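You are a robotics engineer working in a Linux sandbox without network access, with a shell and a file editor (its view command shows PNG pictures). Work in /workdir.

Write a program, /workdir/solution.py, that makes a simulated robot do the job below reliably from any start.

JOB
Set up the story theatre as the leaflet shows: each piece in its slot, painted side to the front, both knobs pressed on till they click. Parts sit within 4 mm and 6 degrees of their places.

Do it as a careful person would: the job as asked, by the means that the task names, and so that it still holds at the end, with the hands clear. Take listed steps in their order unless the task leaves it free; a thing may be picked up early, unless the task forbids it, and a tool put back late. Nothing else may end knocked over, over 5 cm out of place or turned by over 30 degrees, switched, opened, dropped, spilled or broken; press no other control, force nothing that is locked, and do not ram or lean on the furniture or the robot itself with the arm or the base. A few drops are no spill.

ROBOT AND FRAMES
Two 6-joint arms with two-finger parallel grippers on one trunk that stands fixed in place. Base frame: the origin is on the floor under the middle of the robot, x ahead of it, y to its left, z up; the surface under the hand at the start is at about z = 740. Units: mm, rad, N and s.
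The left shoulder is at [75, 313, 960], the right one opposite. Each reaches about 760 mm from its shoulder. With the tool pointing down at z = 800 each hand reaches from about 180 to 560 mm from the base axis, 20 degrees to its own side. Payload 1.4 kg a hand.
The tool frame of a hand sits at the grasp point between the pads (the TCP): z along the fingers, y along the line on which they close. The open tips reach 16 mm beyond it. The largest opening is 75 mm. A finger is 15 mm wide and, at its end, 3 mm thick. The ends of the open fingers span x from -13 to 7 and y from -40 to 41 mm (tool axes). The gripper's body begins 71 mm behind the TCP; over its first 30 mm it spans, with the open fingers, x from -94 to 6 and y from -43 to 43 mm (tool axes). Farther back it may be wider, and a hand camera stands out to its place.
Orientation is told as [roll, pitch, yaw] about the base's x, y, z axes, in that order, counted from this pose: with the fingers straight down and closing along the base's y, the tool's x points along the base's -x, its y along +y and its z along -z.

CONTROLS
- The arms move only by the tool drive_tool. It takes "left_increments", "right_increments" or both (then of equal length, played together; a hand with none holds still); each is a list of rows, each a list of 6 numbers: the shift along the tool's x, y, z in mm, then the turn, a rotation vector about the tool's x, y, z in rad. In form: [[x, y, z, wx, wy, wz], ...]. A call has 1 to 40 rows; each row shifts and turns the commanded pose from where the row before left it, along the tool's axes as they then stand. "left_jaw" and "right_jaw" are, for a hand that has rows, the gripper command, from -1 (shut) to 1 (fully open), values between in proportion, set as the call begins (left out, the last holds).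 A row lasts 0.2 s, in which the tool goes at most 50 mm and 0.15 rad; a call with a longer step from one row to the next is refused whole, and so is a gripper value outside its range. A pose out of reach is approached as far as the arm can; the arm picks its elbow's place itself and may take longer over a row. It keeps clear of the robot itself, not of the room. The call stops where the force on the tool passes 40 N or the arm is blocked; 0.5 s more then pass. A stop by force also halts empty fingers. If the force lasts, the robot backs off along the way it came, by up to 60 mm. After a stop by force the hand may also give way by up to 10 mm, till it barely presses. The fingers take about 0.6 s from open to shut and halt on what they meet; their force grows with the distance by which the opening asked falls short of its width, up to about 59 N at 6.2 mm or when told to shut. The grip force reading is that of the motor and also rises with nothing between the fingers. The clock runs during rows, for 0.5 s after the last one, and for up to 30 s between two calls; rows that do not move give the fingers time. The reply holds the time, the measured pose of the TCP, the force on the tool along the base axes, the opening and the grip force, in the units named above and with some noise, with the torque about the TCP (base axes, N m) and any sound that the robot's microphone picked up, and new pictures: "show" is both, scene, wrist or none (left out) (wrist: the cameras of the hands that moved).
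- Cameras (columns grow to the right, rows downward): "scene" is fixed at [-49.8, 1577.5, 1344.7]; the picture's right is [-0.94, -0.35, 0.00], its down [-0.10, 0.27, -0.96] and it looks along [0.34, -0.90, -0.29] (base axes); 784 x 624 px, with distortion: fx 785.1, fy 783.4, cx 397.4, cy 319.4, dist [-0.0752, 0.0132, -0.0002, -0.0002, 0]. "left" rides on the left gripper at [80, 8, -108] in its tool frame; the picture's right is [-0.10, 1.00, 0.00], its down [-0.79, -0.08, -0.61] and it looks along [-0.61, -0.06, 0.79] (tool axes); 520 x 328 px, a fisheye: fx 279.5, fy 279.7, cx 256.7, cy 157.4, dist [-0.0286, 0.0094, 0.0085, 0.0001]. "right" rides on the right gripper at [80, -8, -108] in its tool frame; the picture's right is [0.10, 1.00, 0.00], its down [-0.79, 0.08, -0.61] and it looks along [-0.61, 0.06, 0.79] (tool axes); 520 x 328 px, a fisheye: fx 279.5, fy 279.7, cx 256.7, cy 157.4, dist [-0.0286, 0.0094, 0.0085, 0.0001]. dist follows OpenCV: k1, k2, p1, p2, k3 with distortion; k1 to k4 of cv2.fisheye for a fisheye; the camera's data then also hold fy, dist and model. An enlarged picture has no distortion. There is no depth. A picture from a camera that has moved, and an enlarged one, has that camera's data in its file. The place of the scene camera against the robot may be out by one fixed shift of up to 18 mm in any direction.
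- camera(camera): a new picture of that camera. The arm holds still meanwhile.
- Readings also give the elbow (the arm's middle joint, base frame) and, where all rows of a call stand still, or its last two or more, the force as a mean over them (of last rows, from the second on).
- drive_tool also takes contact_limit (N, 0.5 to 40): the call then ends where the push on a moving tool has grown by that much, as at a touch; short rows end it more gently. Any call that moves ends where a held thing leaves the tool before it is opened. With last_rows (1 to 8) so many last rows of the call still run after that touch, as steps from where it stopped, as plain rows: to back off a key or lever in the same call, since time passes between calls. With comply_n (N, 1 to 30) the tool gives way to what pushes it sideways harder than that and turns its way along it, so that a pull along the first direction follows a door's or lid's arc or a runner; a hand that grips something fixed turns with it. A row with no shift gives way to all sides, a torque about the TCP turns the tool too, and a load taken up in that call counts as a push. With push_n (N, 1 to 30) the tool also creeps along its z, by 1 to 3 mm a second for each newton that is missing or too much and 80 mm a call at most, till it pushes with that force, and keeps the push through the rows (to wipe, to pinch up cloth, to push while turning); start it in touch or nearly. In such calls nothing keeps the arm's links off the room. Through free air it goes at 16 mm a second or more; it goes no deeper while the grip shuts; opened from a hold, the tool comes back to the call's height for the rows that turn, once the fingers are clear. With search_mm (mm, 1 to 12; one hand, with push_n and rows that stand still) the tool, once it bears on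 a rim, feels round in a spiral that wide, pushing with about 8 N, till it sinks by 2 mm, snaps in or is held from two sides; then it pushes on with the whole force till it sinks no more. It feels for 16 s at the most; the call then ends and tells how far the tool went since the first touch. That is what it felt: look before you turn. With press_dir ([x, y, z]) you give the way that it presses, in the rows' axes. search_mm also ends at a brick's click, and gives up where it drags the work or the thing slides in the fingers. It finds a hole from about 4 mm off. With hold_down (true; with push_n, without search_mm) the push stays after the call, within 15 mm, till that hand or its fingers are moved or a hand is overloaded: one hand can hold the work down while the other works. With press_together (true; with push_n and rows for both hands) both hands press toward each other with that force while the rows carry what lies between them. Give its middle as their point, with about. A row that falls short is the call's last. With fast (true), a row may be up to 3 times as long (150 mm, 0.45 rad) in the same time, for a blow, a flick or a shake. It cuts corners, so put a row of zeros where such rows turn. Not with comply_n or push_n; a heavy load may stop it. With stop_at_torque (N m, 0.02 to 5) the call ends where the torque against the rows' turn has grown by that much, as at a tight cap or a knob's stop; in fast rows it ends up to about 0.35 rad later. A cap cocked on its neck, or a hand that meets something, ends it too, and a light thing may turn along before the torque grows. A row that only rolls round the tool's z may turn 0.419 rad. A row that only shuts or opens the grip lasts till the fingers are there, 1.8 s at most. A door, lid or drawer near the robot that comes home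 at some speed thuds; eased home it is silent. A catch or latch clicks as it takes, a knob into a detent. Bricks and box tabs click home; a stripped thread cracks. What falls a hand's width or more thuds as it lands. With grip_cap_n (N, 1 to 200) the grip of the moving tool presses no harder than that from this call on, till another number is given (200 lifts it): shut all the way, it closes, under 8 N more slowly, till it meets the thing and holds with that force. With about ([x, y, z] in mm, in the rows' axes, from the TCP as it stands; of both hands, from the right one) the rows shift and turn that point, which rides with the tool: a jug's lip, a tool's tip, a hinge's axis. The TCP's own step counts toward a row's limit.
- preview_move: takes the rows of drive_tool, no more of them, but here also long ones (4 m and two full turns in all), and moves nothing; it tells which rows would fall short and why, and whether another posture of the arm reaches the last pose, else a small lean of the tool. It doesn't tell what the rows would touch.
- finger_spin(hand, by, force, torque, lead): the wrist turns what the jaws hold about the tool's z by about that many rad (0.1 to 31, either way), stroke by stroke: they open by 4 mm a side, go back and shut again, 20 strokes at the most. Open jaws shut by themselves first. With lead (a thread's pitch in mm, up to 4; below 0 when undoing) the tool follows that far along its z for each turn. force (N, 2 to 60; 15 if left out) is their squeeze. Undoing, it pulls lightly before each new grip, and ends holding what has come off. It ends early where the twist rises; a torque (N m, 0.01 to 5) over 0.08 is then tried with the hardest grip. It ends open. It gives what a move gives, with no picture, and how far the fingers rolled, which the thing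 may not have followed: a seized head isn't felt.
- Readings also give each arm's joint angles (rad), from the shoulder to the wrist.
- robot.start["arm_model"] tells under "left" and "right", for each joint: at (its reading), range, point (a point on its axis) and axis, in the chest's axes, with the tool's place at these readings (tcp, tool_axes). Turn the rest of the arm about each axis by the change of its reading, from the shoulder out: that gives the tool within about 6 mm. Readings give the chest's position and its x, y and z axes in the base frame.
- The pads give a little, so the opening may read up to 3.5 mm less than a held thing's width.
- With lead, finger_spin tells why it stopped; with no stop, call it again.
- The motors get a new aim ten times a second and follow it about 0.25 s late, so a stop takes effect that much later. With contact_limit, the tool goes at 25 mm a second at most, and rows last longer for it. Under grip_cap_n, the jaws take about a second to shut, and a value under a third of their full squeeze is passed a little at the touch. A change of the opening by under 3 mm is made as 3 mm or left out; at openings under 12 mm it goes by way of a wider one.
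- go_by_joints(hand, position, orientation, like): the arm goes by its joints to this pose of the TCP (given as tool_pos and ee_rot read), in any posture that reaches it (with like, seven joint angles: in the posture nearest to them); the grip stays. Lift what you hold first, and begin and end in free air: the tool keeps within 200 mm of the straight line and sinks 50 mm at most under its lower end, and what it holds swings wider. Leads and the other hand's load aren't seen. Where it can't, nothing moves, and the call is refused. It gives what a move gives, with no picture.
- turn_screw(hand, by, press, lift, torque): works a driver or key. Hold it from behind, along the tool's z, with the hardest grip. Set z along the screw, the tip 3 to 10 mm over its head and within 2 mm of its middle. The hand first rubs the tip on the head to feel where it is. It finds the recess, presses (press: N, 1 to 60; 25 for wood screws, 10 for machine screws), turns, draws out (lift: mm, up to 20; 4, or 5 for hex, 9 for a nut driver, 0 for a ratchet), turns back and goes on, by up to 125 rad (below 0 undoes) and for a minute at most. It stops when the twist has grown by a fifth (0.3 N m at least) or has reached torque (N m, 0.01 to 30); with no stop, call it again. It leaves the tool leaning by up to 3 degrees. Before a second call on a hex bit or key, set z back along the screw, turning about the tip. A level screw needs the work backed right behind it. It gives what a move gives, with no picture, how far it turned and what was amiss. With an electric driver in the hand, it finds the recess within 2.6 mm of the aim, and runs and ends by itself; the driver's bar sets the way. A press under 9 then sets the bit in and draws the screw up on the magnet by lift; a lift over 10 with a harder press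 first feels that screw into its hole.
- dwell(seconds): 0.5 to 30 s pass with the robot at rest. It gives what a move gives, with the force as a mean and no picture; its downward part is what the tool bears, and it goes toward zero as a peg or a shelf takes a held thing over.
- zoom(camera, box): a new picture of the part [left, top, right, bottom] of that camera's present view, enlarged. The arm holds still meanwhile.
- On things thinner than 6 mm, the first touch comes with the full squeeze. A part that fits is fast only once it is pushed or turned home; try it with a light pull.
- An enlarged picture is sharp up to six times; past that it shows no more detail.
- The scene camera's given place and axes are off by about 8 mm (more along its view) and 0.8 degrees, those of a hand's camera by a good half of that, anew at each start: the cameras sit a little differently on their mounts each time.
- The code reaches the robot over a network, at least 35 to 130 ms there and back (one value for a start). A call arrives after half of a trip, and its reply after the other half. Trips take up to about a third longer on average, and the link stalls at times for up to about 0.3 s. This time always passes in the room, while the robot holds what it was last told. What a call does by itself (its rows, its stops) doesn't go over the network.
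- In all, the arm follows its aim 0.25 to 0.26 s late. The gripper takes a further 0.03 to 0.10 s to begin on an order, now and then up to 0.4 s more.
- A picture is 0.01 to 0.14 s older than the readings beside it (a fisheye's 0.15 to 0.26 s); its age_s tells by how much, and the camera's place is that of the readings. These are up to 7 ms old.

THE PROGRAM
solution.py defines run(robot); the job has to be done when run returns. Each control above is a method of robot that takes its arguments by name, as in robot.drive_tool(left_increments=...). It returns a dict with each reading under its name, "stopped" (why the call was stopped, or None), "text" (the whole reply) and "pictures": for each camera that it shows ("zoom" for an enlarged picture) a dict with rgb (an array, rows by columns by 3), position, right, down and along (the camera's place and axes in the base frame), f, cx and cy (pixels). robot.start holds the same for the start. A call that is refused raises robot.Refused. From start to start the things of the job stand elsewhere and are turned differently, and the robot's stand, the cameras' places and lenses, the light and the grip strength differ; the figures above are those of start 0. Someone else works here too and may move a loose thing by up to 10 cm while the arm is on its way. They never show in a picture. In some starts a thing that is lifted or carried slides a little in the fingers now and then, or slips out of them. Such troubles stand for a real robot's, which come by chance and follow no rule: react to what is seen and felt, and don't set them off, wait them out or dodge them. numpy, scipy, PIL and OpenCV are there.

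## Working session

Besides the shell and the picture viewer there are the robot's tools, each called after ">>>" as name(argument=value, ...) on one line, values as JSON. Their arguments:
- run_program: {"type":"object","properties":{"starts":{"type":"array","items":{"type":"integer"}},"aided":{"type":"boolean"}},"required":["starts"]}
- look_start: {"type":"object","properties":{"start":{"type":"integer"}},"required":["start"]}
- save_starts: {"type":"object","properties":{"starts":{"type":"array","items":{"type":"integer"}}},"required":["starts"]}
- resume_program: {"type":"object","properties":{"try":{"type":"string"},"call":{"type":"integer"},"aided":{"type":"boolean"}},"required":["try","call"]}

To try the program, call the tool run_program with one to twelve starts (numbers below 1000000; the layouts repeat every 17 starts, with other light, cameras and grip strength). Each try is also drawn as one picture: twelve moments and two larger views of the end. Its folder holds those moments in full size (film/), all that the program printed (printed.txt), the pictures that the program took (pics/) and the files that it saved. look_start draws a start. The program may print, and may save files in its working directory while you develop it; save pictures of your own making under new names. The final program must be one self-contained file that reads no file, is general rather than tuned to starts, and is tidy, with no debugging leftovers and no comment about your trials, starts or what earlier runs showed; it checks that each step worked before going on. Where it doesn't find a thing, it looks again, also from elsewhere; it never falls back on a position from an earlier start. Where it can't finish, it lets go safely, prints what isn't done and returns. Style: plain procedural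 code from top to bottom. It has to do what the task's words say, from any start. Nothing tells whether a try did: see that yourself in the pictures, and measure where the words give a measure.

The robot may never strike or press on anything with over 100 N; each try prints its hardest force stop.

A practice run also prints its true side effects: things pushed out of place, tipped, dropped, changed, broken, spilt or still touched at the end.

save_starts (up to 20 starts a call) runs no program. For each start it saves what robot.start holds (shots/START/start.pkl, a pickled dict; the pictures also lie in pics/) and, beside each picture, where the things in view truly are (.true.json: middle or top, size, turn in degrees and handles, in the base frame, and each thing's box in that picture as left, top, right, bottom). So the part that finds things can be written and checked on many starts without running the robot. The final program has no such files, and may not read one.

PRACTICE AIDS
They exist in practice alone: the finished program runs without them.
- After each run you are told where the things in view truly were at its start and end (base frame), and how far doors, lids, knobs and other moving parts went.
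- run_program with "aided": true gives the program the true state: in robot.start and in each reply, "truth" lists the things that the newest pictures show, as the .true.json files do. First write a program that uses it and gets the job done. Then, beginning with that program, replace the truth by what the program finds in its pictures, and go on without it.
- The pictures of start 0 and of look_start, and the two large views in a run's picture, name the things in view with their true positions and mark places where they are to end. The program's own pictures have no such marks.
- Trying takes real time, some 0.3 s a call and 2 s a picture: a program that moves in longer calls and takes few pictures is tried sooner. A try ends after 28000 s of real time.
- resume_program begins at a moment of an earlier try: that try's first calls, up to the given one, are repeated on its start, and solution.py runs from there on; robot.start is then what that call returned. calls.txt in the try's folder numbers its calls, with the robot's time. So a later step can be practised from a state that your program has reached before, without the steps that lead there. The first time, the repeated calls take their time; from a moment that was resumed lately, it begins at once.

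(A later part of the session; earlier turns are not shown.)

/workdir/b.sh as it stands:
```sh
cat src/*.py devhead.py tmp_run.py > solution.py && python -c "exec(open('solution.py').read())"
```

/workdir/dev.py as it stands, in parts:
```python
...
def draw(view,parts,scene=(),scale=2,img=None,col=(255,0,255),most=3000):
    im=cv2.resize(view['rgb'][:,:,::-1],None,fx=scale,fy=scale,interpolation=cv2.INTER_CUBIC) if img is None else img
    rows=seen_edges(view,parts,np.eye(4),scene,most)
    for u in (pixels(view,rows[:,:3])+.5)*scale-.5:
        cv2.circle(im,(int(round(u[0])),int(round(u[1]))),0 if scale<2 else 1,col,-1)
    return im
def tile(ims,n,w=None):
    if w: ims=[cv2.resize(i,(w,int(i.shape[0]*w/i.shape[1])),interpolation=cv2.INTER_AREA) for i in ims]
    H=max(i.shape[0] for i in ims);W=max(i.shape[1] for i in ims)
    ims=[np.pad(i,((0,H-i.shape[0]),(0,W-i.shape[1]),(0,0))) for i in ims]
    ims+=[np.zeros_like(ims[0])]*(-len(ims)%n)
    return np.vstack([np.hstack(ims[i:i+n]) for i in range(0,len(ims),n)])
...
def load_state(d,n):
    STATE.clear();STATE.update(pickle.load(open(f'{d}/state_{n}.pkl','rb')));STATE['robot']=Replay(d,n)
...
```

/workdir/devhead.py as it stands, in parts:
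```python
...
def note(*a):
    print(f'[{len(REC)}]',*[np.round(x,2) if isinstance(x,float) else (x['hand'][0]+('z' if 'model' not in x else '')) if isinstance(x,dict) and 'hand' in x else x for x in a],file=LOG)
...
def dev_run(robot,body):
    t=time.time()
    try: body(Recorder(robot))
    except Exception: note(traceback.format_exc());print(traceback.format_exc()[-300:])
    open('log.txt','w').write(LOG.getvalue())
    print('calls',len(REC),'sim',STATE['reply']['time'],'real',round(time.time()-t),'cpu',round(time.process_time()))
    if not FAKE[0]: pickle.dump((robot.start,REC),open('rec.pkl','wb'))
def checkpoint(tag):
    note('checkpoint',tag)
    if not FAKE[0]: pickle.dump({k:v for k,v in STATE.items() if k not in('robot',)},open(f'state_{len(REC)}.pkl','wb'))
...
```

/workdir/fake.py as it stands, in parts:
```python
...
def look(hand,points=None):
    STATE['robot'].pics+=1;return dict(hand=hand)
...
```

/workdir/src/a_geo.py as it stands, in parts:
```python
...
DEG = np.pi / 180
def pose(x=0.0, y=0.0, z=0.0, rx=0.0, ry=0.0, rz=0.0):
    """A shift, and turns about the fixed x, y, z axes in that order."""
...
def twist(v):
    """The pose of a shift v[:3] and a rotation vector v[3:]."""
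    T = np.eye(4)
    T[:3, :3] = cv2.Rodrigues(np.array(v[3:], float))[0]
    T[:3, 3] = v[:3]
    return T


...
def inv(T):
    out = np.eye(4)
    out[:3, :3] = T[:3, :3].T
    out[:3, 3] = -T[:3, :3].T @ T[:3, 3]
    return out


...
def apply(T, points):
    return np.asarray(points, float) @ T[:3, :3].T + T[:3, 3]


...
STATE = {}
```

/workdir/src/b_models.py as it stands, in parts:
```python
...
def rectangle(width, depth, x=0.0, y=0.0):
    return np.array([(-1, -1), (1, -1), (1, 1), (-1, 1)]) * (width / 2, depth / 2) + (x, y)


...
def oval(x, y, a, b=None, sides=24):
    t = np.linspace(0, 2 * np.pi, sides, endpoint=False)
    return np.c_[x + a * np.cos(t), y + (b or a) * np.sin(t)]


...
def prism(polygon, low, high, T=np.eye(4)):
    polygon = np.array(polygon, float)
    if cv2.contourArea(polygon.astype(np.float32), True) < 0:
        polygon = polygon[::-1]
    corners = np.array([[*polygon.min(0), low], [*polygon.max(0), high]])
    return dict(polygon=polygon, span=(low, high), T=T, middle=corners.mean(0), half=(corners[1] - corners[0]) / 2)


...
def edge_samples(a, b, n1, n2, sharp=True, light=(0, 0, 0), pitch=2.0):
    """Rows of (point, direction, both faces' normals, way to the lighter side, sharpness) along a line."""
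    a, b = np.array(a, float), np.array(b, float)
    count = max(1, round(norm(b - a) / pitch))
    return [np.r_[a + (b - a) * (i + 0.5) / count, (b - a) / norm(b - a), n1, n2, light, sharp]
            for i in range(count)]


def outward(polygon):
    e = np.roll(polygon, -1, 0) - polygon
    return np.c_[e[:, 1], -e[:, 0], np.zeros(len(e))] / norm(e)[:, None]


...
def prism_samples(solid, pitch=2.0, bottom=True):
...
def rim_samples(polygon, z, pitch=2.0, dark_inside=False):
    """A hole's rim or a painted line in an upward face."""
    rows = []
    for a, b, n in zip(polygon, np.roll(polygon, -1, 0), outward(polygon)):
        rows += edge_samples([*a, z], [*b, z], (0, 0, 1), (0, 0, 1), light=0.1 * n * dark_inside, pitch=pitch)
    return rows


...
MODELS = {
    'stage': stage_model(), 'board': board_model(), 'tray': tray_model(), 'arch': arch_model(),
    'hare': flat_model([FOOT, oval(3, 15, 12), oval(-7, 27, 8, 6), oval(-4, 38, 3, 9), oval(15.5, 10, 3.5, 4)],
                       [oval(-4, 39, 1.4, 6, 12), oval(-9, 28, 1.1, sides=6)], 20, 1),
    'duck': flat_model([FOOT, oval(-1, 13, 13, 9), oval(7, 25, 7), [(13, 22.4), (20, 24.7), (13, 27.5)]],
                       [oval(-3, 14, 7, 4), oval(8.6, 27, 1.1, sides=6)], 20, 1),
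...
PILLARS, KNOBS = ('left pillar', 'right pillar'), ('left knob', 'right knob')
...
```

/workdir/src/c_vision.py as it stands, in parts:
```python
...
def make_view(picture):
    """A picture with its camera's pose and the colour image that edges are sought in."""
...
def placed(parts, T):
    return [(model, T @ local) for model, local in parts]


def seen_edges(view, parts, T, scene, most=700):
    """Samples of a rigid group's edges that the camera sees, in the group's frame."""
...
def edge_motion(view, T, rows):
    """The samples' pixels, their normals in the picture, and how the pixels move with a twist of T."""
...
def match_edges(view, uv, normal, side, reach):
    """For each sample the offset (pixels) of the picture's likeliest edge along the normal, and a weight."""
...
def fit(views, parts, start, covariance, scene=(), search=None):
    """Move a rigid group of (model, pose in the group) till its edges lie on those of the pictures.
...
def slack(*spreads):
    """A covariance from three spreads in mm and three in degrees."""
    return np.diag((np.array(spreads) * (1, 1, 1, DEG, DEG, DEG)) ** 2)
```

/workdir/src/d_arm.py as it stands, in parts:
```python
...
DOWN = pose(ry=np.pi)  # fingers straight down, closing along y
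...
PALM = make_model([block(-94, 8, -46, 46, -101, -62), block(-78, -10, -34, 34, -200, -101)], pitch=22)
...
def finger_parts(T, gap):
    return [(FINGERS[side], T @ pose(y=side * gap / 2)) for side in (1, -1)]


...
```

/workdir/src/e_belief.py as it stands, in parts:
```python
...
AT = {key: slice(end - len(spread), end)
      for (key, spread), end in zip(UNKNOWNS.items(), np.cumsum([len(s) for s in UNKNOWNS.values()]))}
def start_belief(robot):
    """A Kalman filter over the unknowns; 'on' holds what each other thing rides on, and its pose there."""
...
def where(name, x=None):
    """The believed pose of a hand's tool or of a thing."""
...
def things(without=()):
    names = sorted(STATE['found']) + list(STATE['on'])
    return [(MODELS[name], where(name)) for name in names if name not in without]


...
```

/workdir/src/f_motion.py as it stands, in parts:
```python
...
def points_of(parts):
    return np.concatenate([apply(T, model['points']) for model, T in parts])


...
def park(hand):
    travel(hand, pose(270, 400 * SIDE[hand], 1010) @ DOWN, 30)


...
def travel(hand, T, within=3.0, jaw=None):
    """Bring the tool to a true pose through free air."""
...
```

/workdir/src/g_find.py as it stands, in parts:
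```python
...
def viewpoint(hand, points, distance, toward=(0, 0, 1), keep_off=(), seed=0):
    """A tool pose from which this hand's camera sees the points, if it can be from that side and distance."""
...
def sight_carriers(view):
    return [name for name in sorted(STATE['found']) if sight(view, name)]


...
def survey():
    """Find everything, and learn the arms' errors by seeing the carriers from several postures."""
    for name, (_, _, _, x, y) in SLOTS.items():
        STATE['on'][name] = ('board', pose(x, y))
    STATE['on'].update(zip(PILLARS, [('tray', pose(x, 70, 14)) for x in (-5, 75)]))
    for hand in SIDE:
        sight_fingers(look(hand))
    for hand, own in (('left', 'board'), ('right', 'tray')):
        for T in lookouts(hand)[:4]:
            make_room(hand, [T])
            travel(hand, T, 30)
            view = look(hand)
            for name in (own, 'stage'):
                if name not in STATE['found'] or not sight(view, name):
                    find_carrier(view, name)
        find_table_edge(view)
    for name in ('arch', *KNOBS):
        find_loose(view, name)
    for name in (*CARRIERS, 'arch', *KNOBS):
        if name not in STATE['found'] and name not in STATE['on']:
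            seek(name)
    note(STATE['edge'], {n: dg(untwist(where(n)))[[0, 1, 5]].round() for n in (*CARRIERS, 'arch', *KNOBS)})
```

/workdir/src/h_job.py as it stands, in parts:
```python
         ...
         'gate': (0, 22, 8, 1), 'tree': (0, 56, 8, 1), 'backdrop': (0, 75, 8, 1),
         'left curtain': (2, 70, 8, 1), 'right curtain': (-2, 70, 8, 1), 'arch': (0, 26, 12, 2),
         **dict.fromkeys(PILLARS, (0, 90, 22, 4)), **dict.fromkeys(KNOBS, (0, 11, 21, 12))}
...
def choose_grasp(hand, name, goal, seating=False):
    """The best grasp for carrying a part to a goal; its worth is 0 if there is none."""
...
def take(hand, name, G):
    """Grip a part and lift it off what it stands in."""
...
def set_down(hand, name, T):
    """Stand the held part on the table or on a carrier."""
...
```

View /workdir/v/a.png

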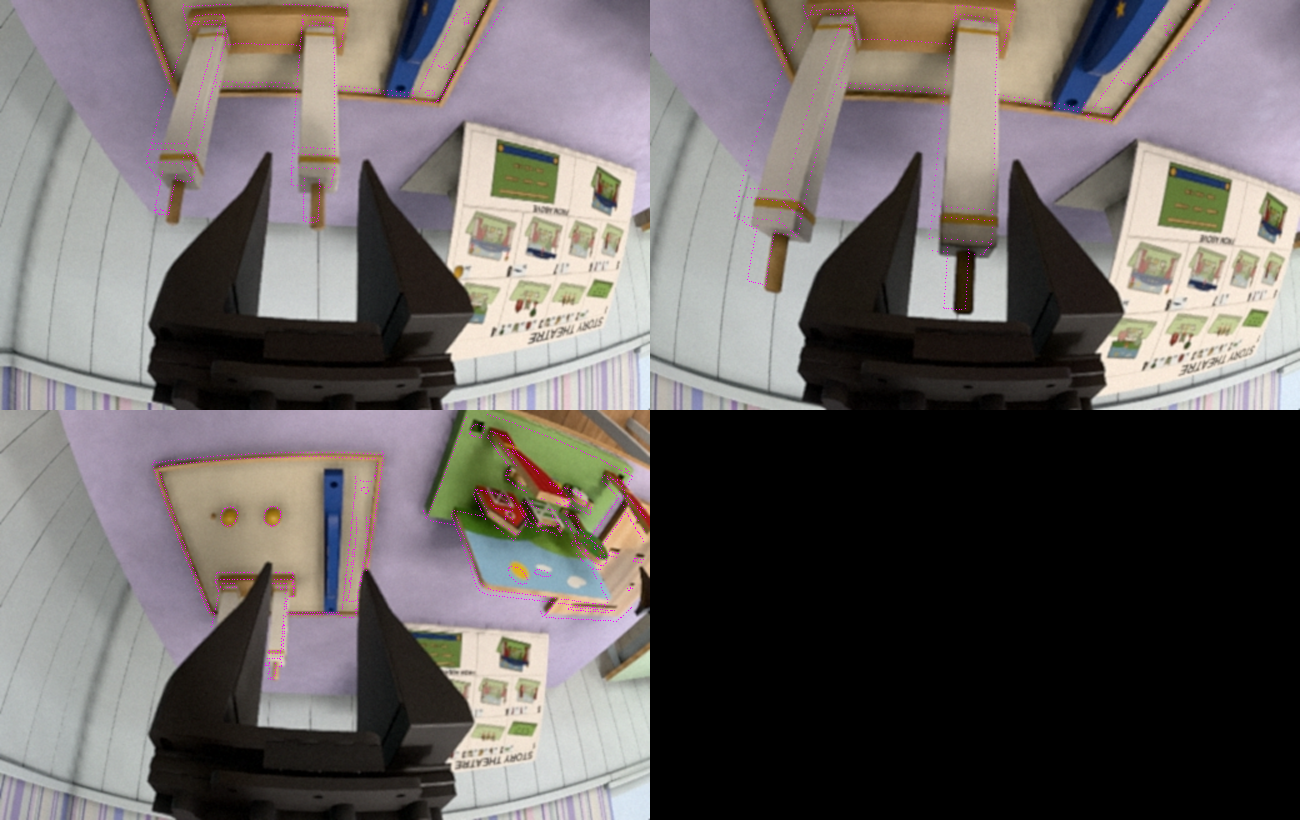

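```bash
cd /workdir && sed -n 17,31p runs/015_start12/log.txt | cut -c1-100; python3 - <<'E'
s=open('src/h_job.py').read()
s=s.replace("'arch': (0, 26, 12, 2)","'arch': (0, 30, 12, 2)")
open('src/h_job.py','w').write(s)
s=open('src/g_find.py').read()
s=s.replace('''    note(STATE['edge']''','''    STATE.setdefault('edge', (points_of(things())[:, 0].min() - 10, 0))
    note(STATE['edge']''')
open('src/g_find.py','w').write(s)
E
cat > tmp_run.py <<'E'
def body(robot):
    start_belief(robot);survey();checkpoint('survey')
    V=[]
    def shot(tag,h,pts,dist,toward,seed=0):
        travel(h,viewpoint(h,pts,dist,toward,seed=seed),30)
        w=look(h);sight_carriers(w);z=look(h,pts);V.append((tag,w,z))
    cube=np.array(list(itertools.product((-1,1),repeat=3)))
    T=lambda:where('tray')
    park('left')
    try:
        for tw in ((-1,0,.5),(-1,1,.6),(-1,-1,.8)):
            shot('top','right',apply(where(PILLARS[0]),cube*(14,14,25)+(0,0,130)),150,tw)
            shot('holder','right',apply(T(),cube*(65,25,12)+(35,70,12)),200,tw)
            shot('knob','right',apply(where(KNOBS[0]),cube*12+(0,0,11)),140,tw)
        shot('corner','right',apply(T(),cube*(25,25,6)+(-125,-145,0)),150,(1,-1,.5))
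        shot('corner','right',apply(T(),cube*(25,25,6)+(-125,-145,0)),150,(0,1,.5))
        shot('archend','right',apply(where('arch'),cube*(20,15,8)+(122*np.sign(-where('arch')[0,0]),0,8)),140,(0,0,1))
        for name in (KNOBS[0],'arch'):
            home=where(name);g=choose_grasp('right',name,home);take('right',name,g['G'])
            for k,tilt in enumerate((0,1)):
                P=pose(380,-90,1010,rx=(55+20*tilt)*DEG,rz=0)@DOWN
                travel('right',P,10)
                pts=apply(where(name),cube*13+(0,0,6) if name!='arch' else cube*(18,14,8)+(122*np.sign(-where('arch')[0,0]),0,4))
                shot(name+' under','left',pts,140,(0,1,.3),k)
            set_down('right',name,home)
    finally:
        pickle.dump([(t,*[{k:x for k,x in v.items() if k not in('tone','distances','classes','robot')} for v in (w,z)]) for t,w,z in V],open('views.pkl','wb'));checkpoint('end')
def run(robot): dev_run(robot,body)
E
sh b.sh
```

```text
[18] sight r tray 0.77
[18] sight r stage 0.75
[18] loose r left knob 1.0 [ 479.48 -431.56  746.05]
[18] loose r left knob 0.88 [ 475.18 -375.34  746.04]
[18] loose r left knob 0.0 [404. 294. 756.]
[18] loose r right knob 1.0 [ 479.48 -431.56  746.05]
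[18] loose r right knob 0.88 [ 475.18 -375.34  746.04]
[18] loose r right knob 0.0 [404. 294. 756.]
[20] sight r tray 0.76
[20] sight r stage 0.99
[20] sight r board 0.8
[22] sight l tray 0.78
[22] sight l stage 0.87
[22] sight l board 0.91
[22] loose l arch 0.64 [ 539.47 -259.41  745.82]
```

>>> run_program(starts=[7])

```text
start 7: the program ran to its end; ended at 182 s after 98 calls; force stops 0; side effects: none; picture: runs/016_start7/film.png
truly, at the start (base frame, mm): theatre stage middle [409.0, 51.0, 751.0], turned 171.0 degrees; toy sheep middle [290.0, 423.0, 767.0], turned -76.0 degrees; toy duck middle [309.0, 347.0, 766.0], turned -76.0 degrees; toy hare middle [326.0, 274.0, 773.0], turned -76.0 degrees; apple tree middle [356.0, 447.0, 797.0], turned -76.0 degrees; meadow gate middle [376.0, 365.0, 774.0], turned -76.0 degrees; toy barn middle [397.0, 282.0, 788.0], turned -76.0 degrees; meadow backdrop middle [532.0, 403.0, 812.0], turned -76.0 degrees; left stage curtain middle [442.0, 433.0, 810.0], turned -76.0 degrees; right stage curtain middle [466.0, 336.0, 810.0], turned -76.0 degrees; stage arch middle [450.0, -167.0, 766.0], turned 6.0 degrees; stage pillar middle [527.0, -234.0, 829.0], turned -84.0 degrees; stage pillar middle [535.0, -314.0, 829.0], turned -84.0 degrees; round knob middle [387.0, -248.0, 757.0], turned -84.0 degrees; round knob middle [387.0, -288.0, 757.0], turned 126.0 degrees; theatre tray middle [458.0, -246.0, 750.0], turned -84.0 degrees
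truly, at the end (base frame, mm): theatre stage middle [409.0, 51.0, 751.0], turned 171.0 degrees; toy duck middle [309.0, 347.0, 766.0], turned -76.0 degrees; toy hare middle [326.0, 274.0, 773.0], turned -76.0 degrees; apple tree middle [356.0, 447.0, 797.0], turned -76.0 degrees; meadow gate middle [376.0, 365.0, 774.0], turned -76.0 degrees; toy barn middle [397.0, 282.0, 788.0], turned -76.0 degrees; meadow backdrop middle [532.0, 403.0, 812.0], turned -76.0 degrees; left stage curtain middle [442.0, 433.0, 810.0], turned -76.0 degrees; right stage curtain middle [466.0, 336.0, 810.0], turned -76.0 degrees; stage arch middle [444.0, -196.0, 766.0], turned 3.0 degrees; stage pillar middle [527.0, -234.0, 829.0], turned -84.0 degrees; stage pillar middle [535.0, -314.0, 829.0], turned -84.0 degrees; round knob middle [388.0, -248.0, 757.0], turned -84.0 degrees; round knob middle [387.0, -288.0, 757.0], turned 126.0 degrees; theatre tray middle [458.0, -246.0, 750.0], turned -84.0 degrees
                ~~~~^^^^^^^^^^^^^^^^^^^^^
  File "solution.py", line 1224, in take
    check_part(hand, name)
    ~~~~~~~~~~^^^^^^^^^^^^
  File "solution.py", line 1206, in check_part
    raise Trouble(f'the {parent} was not where it had been')
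<run_path>.Trouble: the tray was not where it had been

calls 98 sim 181.8 real 159 cpu 14
```

```bash
cd /workdir && grep -v "sight . [sb]" runs/016_start7/log.txt | sed -n 8,60p | cut -c1-140 | grep -v File; cat > t3.py <<'E'
exec(open('dev.py').read())
V=pickle.load(open('runs/016_start7/views.pkl','rb'))
print([(t,z['rgb'].shape) for t,w,z in V])
cv2.imwrite('v/a.png',tile([cv2.resize(z['rgb'][:,:,::-1],(300,300),interpolation=cv2.INTER_AREA) for t,w,z in V],5))
E
python3 t3.py
```

```text
[18] sight r tray 0.89
[18] loose r arch 0.86 [ 432.99 -174.54  745.98]
[18] loose r left knob 1.0 [ 370.15 -254.93  746.02]
[18] loose r right knob 1.0 [ 370.15 -254.93  746.02]
[20] sight r tray 0.82
[20] loose r right knob 1.0 [ 369.6  -295.31  746.06]
[20] loose r right knob 1.0 [ 370.21 -254.53  746.06]
[20] (180.0, 0.0) {'stage': array([397.,  46., 170.]), 'board': array([413., 370., -77.]), 'tray': array([ 440., -255.,  -85.]), 'arch': arr
[20] checkpoint survey
[24] sight r tray 0.58
[28] sight r tray 0.7
[31] sight r tray 0.71
[34] sight r tray 0.79
[37] sight r tray 0.7
[40] sight r tray 0.59
[43] sight r tray 0.72
[47] sight r tray 0.67
[50] sight r tray 0.73
[54] sight r tray 0.37
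[58] sight r tray 0.54
[62] sight r tray 0.48
[63] grasp right left knob [1.59, -12, 0.0, 0.39, 0.39]
[67] sight r tray 0.65
[67] thing left knob 0.67 [ 0.41 -1.65 -0.16  0.01 -0.03 -0.03]
[69] sight r tray 0.62
[69] thing left knob 0.55 [-0.05 -0.3   0.01  0.   -0.   -0.02]
[70] at grasp [ 1.1  -0.13 -0.36 -0.02  0.2  -0.16]
[71] shut 19.2 [ 0.59 -0.56 -0.41  0.16  0.08 -0.1 ]
[72] lifted [ 0.67  0.39 -4.39] 19.2 None
[75] sight l tray 0.75
[79] sight l tray 0.79
[83] sight r tray 0.61
[86] opened [-0.97 -0.87  0.78  0.37 -0.3  -0.08]
[88] sight r tray 0.63
[88] thing left knob 0.75 [ 1.15  1.17  0.05  0.   -0.01 -0.  ]
[88] grasp right arch [1.68, -12, 0.0, 0.45, 0.45]
[91] sight r tray 0.51
[91] thing arch 0.49 [ -0.85 -13.77   0.01  -0.03   0.04  -2.07]
[94] sight r tray 0.39
[98] find r tray [0.36, 0.32, 0.62, 0.24]
[98] checkpoint end
[98] Traceback (most recent call last):
    try: body(Recorder(robot))
         ~~~~^^^^^^^^^^^^^^^^^
    home=where(name);g=choose_grasp('right',name,home);take('right',name,g['G'])
                                                       ~~~~^^^^^^^^^^^^^^^^^^^^^
    check_part(hand, name)
    ~~~~~~~~~~^^^^^^^^^^^^
    raise Trouble(f'the {parent} was not where it had been')
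[('top', (520, 520, 3)), ('holder', (520, 520, 3)), ('knob', (520, 520, 3)), ('top', (520, 520, 3)), ('holder', (520, 520, 3)), ('knob', (520, 520, 3)), ('top', (520, 520, 3)), ('holder', (520, 520, 3)), ('knob', (520, 520, 3)), ('corner', (520, 520, 3)), ('corner', (520, 520, 3)), ('archend', (520, 520, 3)), ('left knob under', (520, 520, 3)), ('left knob under', (520, 520, 3))]
```

View /workdir/v/a.png

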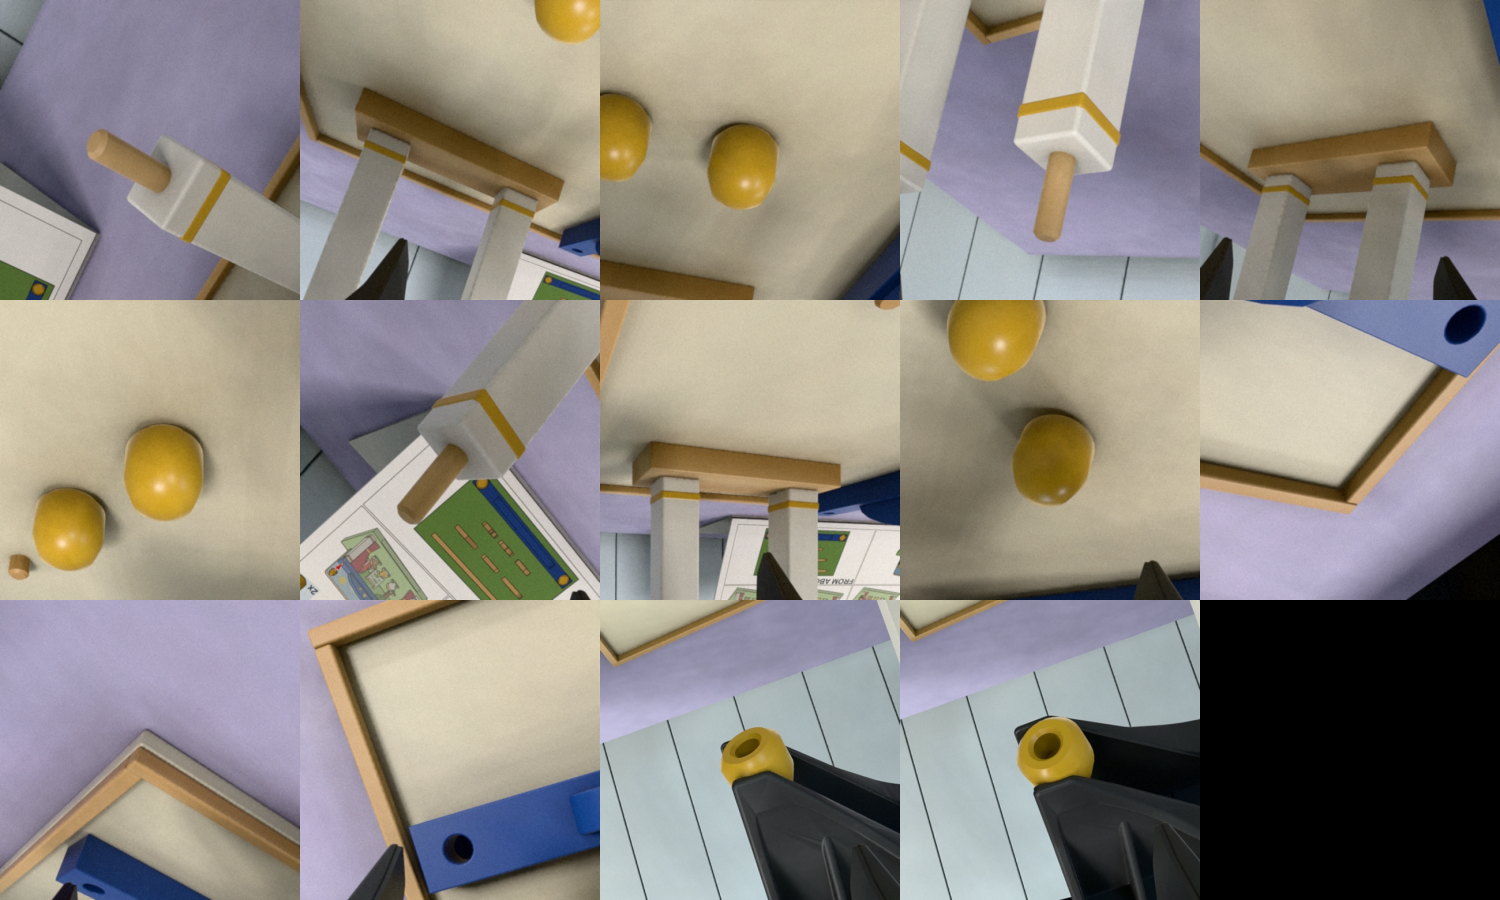

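```bash
cd /workdir && cat > t3.py <<'E'
exec(open('dev.py').read())
load_state('runs/016_start7',98)
S20=pickle.load(open('runs/016_start7/state_20.pkl','rb'))
V=pickle.load(open('runs/016_start7/views.pkl','rb'))
def mk(v):
    o=make_view(v);o['T']=v['T'];o['robot']=placed([(m,T) for m,T in finger_parts(np.eye(4),75)]+[(PALM,np.eye(4))],inv(STATE['lens'][v['hand']]['seat']@twist(STATE['x'][AT[v['hand'],'camera']])))
    return o
sets=[]
for t,w,z in V[:12]:
    w=mk(w);z=mk(z);z['robot']=placed(placed(w['robot'],w['T']),inv(z['T']));sets.append((t,[w,z]))
def tray2(p):
    ix,iy,wd,rim=135-p['inset'],155-p['inset'],p['wd'],p['rim']
    walls=[prism(rectangle(*size),0,rim) for size in ((wd,2*iy,wd/2-ix),(wd,2*iy,ix-wd/2),(2*ix,wd,0,wd/2-iy),(2*ix,wd,0,iy-wd/2))]
    holder=prism(rectangle(p['hw'],p['hd'],p['hx'],p['hy']),0,14);base=prism(rectangle(270,310),-6,0)
    rows=prism_samples(prism(rectangle(2*ix,2*iy),0,rim),2.1)+prism_samples(holder,1.1)+prism_samples(base,2.1)[0:0]
    rows+=rim_samples(rectangle(2*ix-2*wd,2*iy-2*wd),rim,2.1)+rim_samples(rectangle(2*ix-2*wd-.4,2*iy-2*wd-.4),0,2.1)
    return dict(solids=walls+[holder,base],edges=np.array(rows))
def pil(p):
    w=p['w'];body=prism(rectangle(w,w),0,p['top']);peg=prism(oval(0,0,p['r']),p['top'],p['tip'])
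    rows=prism_samples(body,1.3)+prism_samples(peg,.7,False);sq=rectangle(w,w)
    for z in (p['b0'],p['b1'],p['b2'],p['b3']):
        for a,b,n in zip(sq,np.roll(sq,-1,0),outward(sq)): rows+=edge_samples([*a,z],[*b,z],n,n,pitch=.7)
    return dict(solids=[body,peg],edges=np.array(rows))
def grp(p): m=pil(p);return [(tray2(p),np.eye(4)),(m,pose(p['p0'],p['py'],14)),(m,pose(p['p0']+80,p['py'],14))]
p=dict(inset=0,wd=6,rim=6,hw=120,hd=40,hx=35,hy=70,w=22,top=121,r=4,tip=150,b0=6,b1=10,b2=108,b3=112,p0=-5,py=70)
if len(sys.argv)>1 if 'sys' in dir() else 0: pass
T0=where('tray');Ts=[T0]*12
scene=[(MODELS['arch'],T0@S20['on']['arch'][1])]
def refit():
    g=grp(p)
    for i,(t,vs) in enumerate(sets): Ts[i]=fit(vs,g,Ts[i],slack(1.5,1.5,1.5,.4,.4,.4),scene)[0]
def score(p):
    g=grp(p);tot=0
    for (t,vs),T in zip(sets,Ts):
        for v in vs:
            rows=seen_edges(v,g,T,scene,1500)
            if not len(rows): continue
            uv,n,J=edge_motion(v,T,rows);off,w=match_edges(v,uv,n,np.zeros(len(uv)),4)
            tot+=(w/(1+(off/1.5)**2)).mean()
    return tot
for it,step in enumerate((1.5,1,.5,.25)):
    refit()
    for k in p:
        if k in('w',): continue
        sc=[(score(dict(p,**{k:p[k]+d*step})),-abs(d),d) for d in ((-2,-1,0,1,2) if k!='r' else (-.3,0,.3)) if not(k=='inset' and p[k]+d*step<0)]
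        p[k]=round(p[k]+max(sc)[2]*step,2)
    print(round(score(p),2),p,flush=True)
refit();g=grp(p)
cv2.imwrite('v/a.png',tile([draw(vs[1],placed(g,T),scale=1) for (t,vs),T in zip(sets,Ts) if t!='knob'],3,440))
E
time python3 t3.py
```

```text
11.98 {'inset': 0.0, 'wd': 6.0, 'rim': 6.0, 'hw': 120.0, 'hd': 40.0, 'hx': 35.0, 'hy': 70.0, 'w': 22, 'top': 121.0, 'r': 4.0, 'tip': 148.5, 'b0': 9.0, 'b1': 13.0, 'b2': 108.0, 'b3': 112.0, 'p0': -5.0, 'py': 70.0}
12.13 {'inset': 0.0, 'wd': 6.0, 'rim': 6.0, 'hw': 120.0, 'hd': 40.0, 'hx': 35.0, 'hy': 70.0, 'w': 22, 'top': 121.0, 'r': 4.0, 'tip': 148.5, 'b0': 9.0, 'b1': 13.0, 'b2': 108.0, 'b3': 112.0, 'p0': -5.0, 'py': 70.0}
12.21 {'inset': 0.0, 'wd': 6.0, 'rim': 6.0, 'hw': 120.0, 'hd': 40.0, 'hx': 35.0, 'hy': 70.0, 'w': 22, 'top': 121.0, 'r': 4.0, 'tip': 148.5, 'b0': 9.0, 'b1': 13.0, 'b2': 108.0, 'b3': 112.0, 'p0': -5.0, 'py': 70.0}
12.21 {'inset': 0.0, 'wd': 6.0, 'rim': 6.0, 'hw': 120.0, 'hd': 40.0, 'hx': 35.0, 'hy': 70.0, 'w': 22, 'top': 121.0, 'r': 4.0, 'tip': 148.5, 'b0': 9.0, 'b1': 13.0, 'b2': 108.0, 'b3': 112.0, 'p0': -5.0, 'py': 70.0}
real	1m32.848s
user	1m32.537s
sys	0m0.548s
```

View /workdir/v/a.png

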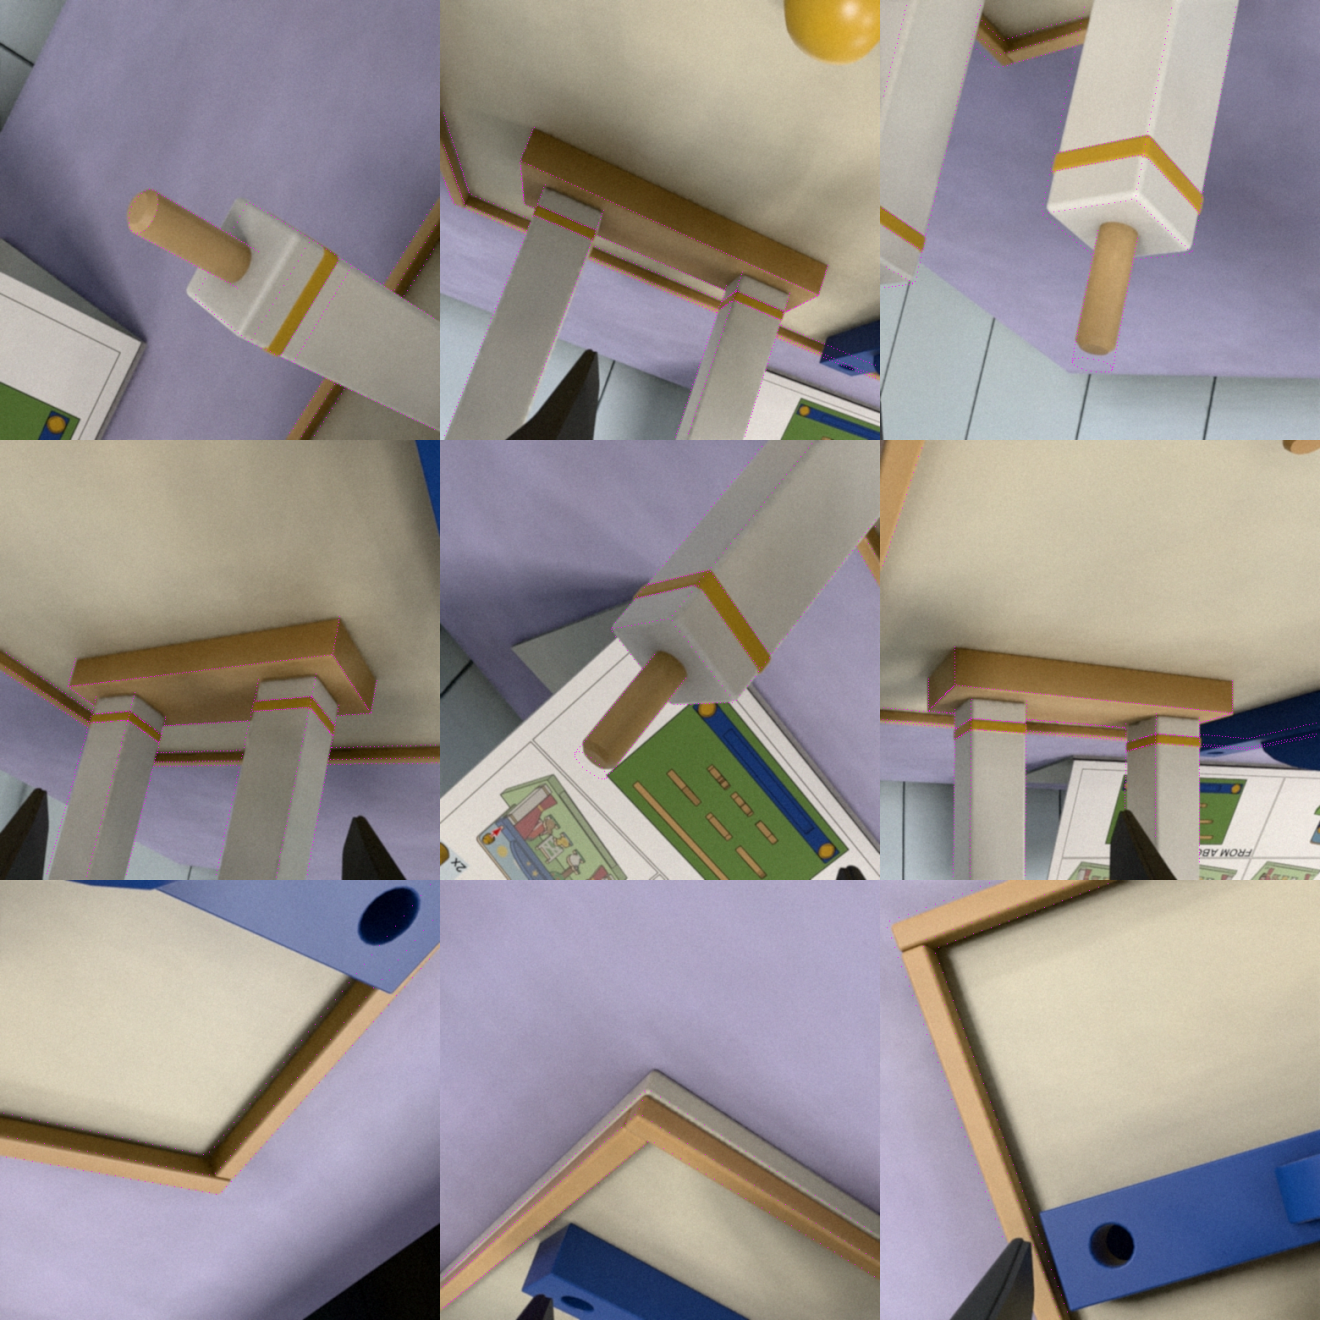

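```bash
cd /workdir && python3 - <<'E'
s=open('t3.py').read()
a=s.index('for it,step');
s=s[:a]+'''
p.update(top=124,b2=111,b3=115,tip=150,b0=9,b1=13)
def trial(**k):
    global p
    old=dict(p);p.update(k);Ts[:]=[T0]*12;refit();sc=score(p);p=old;return round(sc,2)
import sys
if sys.argv[1]=='0':
  for d in (-1.5,-1,-.5,0,.5,1,2): print('top',d,trial(top=124+d,b2=111+d,b3=115+d),flush=True)
  for d in (-1.5,-1,-.5,.5): print('tip',d,trial(tip=150+d),flush=True)
else:
  for inset,wd,rim in itertools.product((0,1),(5,6),(3,4,5,6,8)): print(inset,wd,rim,trial(inset=inset,wd=wd,rim=rim),flush=True)
'''
open('t4.py','w').write(s)
E
export OMP_NUM_THREADS=1; python3 t4.py 0 >/tmp/o0 & python3 t4.py 1 > /tmp/o1; wait; paste /tmp/o0 /tmp/o1
```

```text
top -1.5 12.17	0 5 3 11.28
top -1 12.25	0 5 4 11.8
top -0.5 12.29	0 5 5 12.14
top 0 12.31	0 5 6 12.5
top 0.5 12.33	0 5 8 11.36
top 1 12.36	0 6 3 11.43
top 2 12.38	0 6 4 11.87
tip -1.5 12.33	0 6 5 12.09
tip -1 12.32	0 6 6 12.31
tip -0.5 12.33	0 6 8 11.03
tip 0.5 12.3	1 5 3 11.26
	1 5 4 11.66
	1 5 5 12.0
	1 5 6 12.33
	1 5 8 11.51
	1 6 3 11.49
	1 6 4 11.6
	1 6 5 11.93
	1 6 6 12.11
	1 6 8 11.28
```

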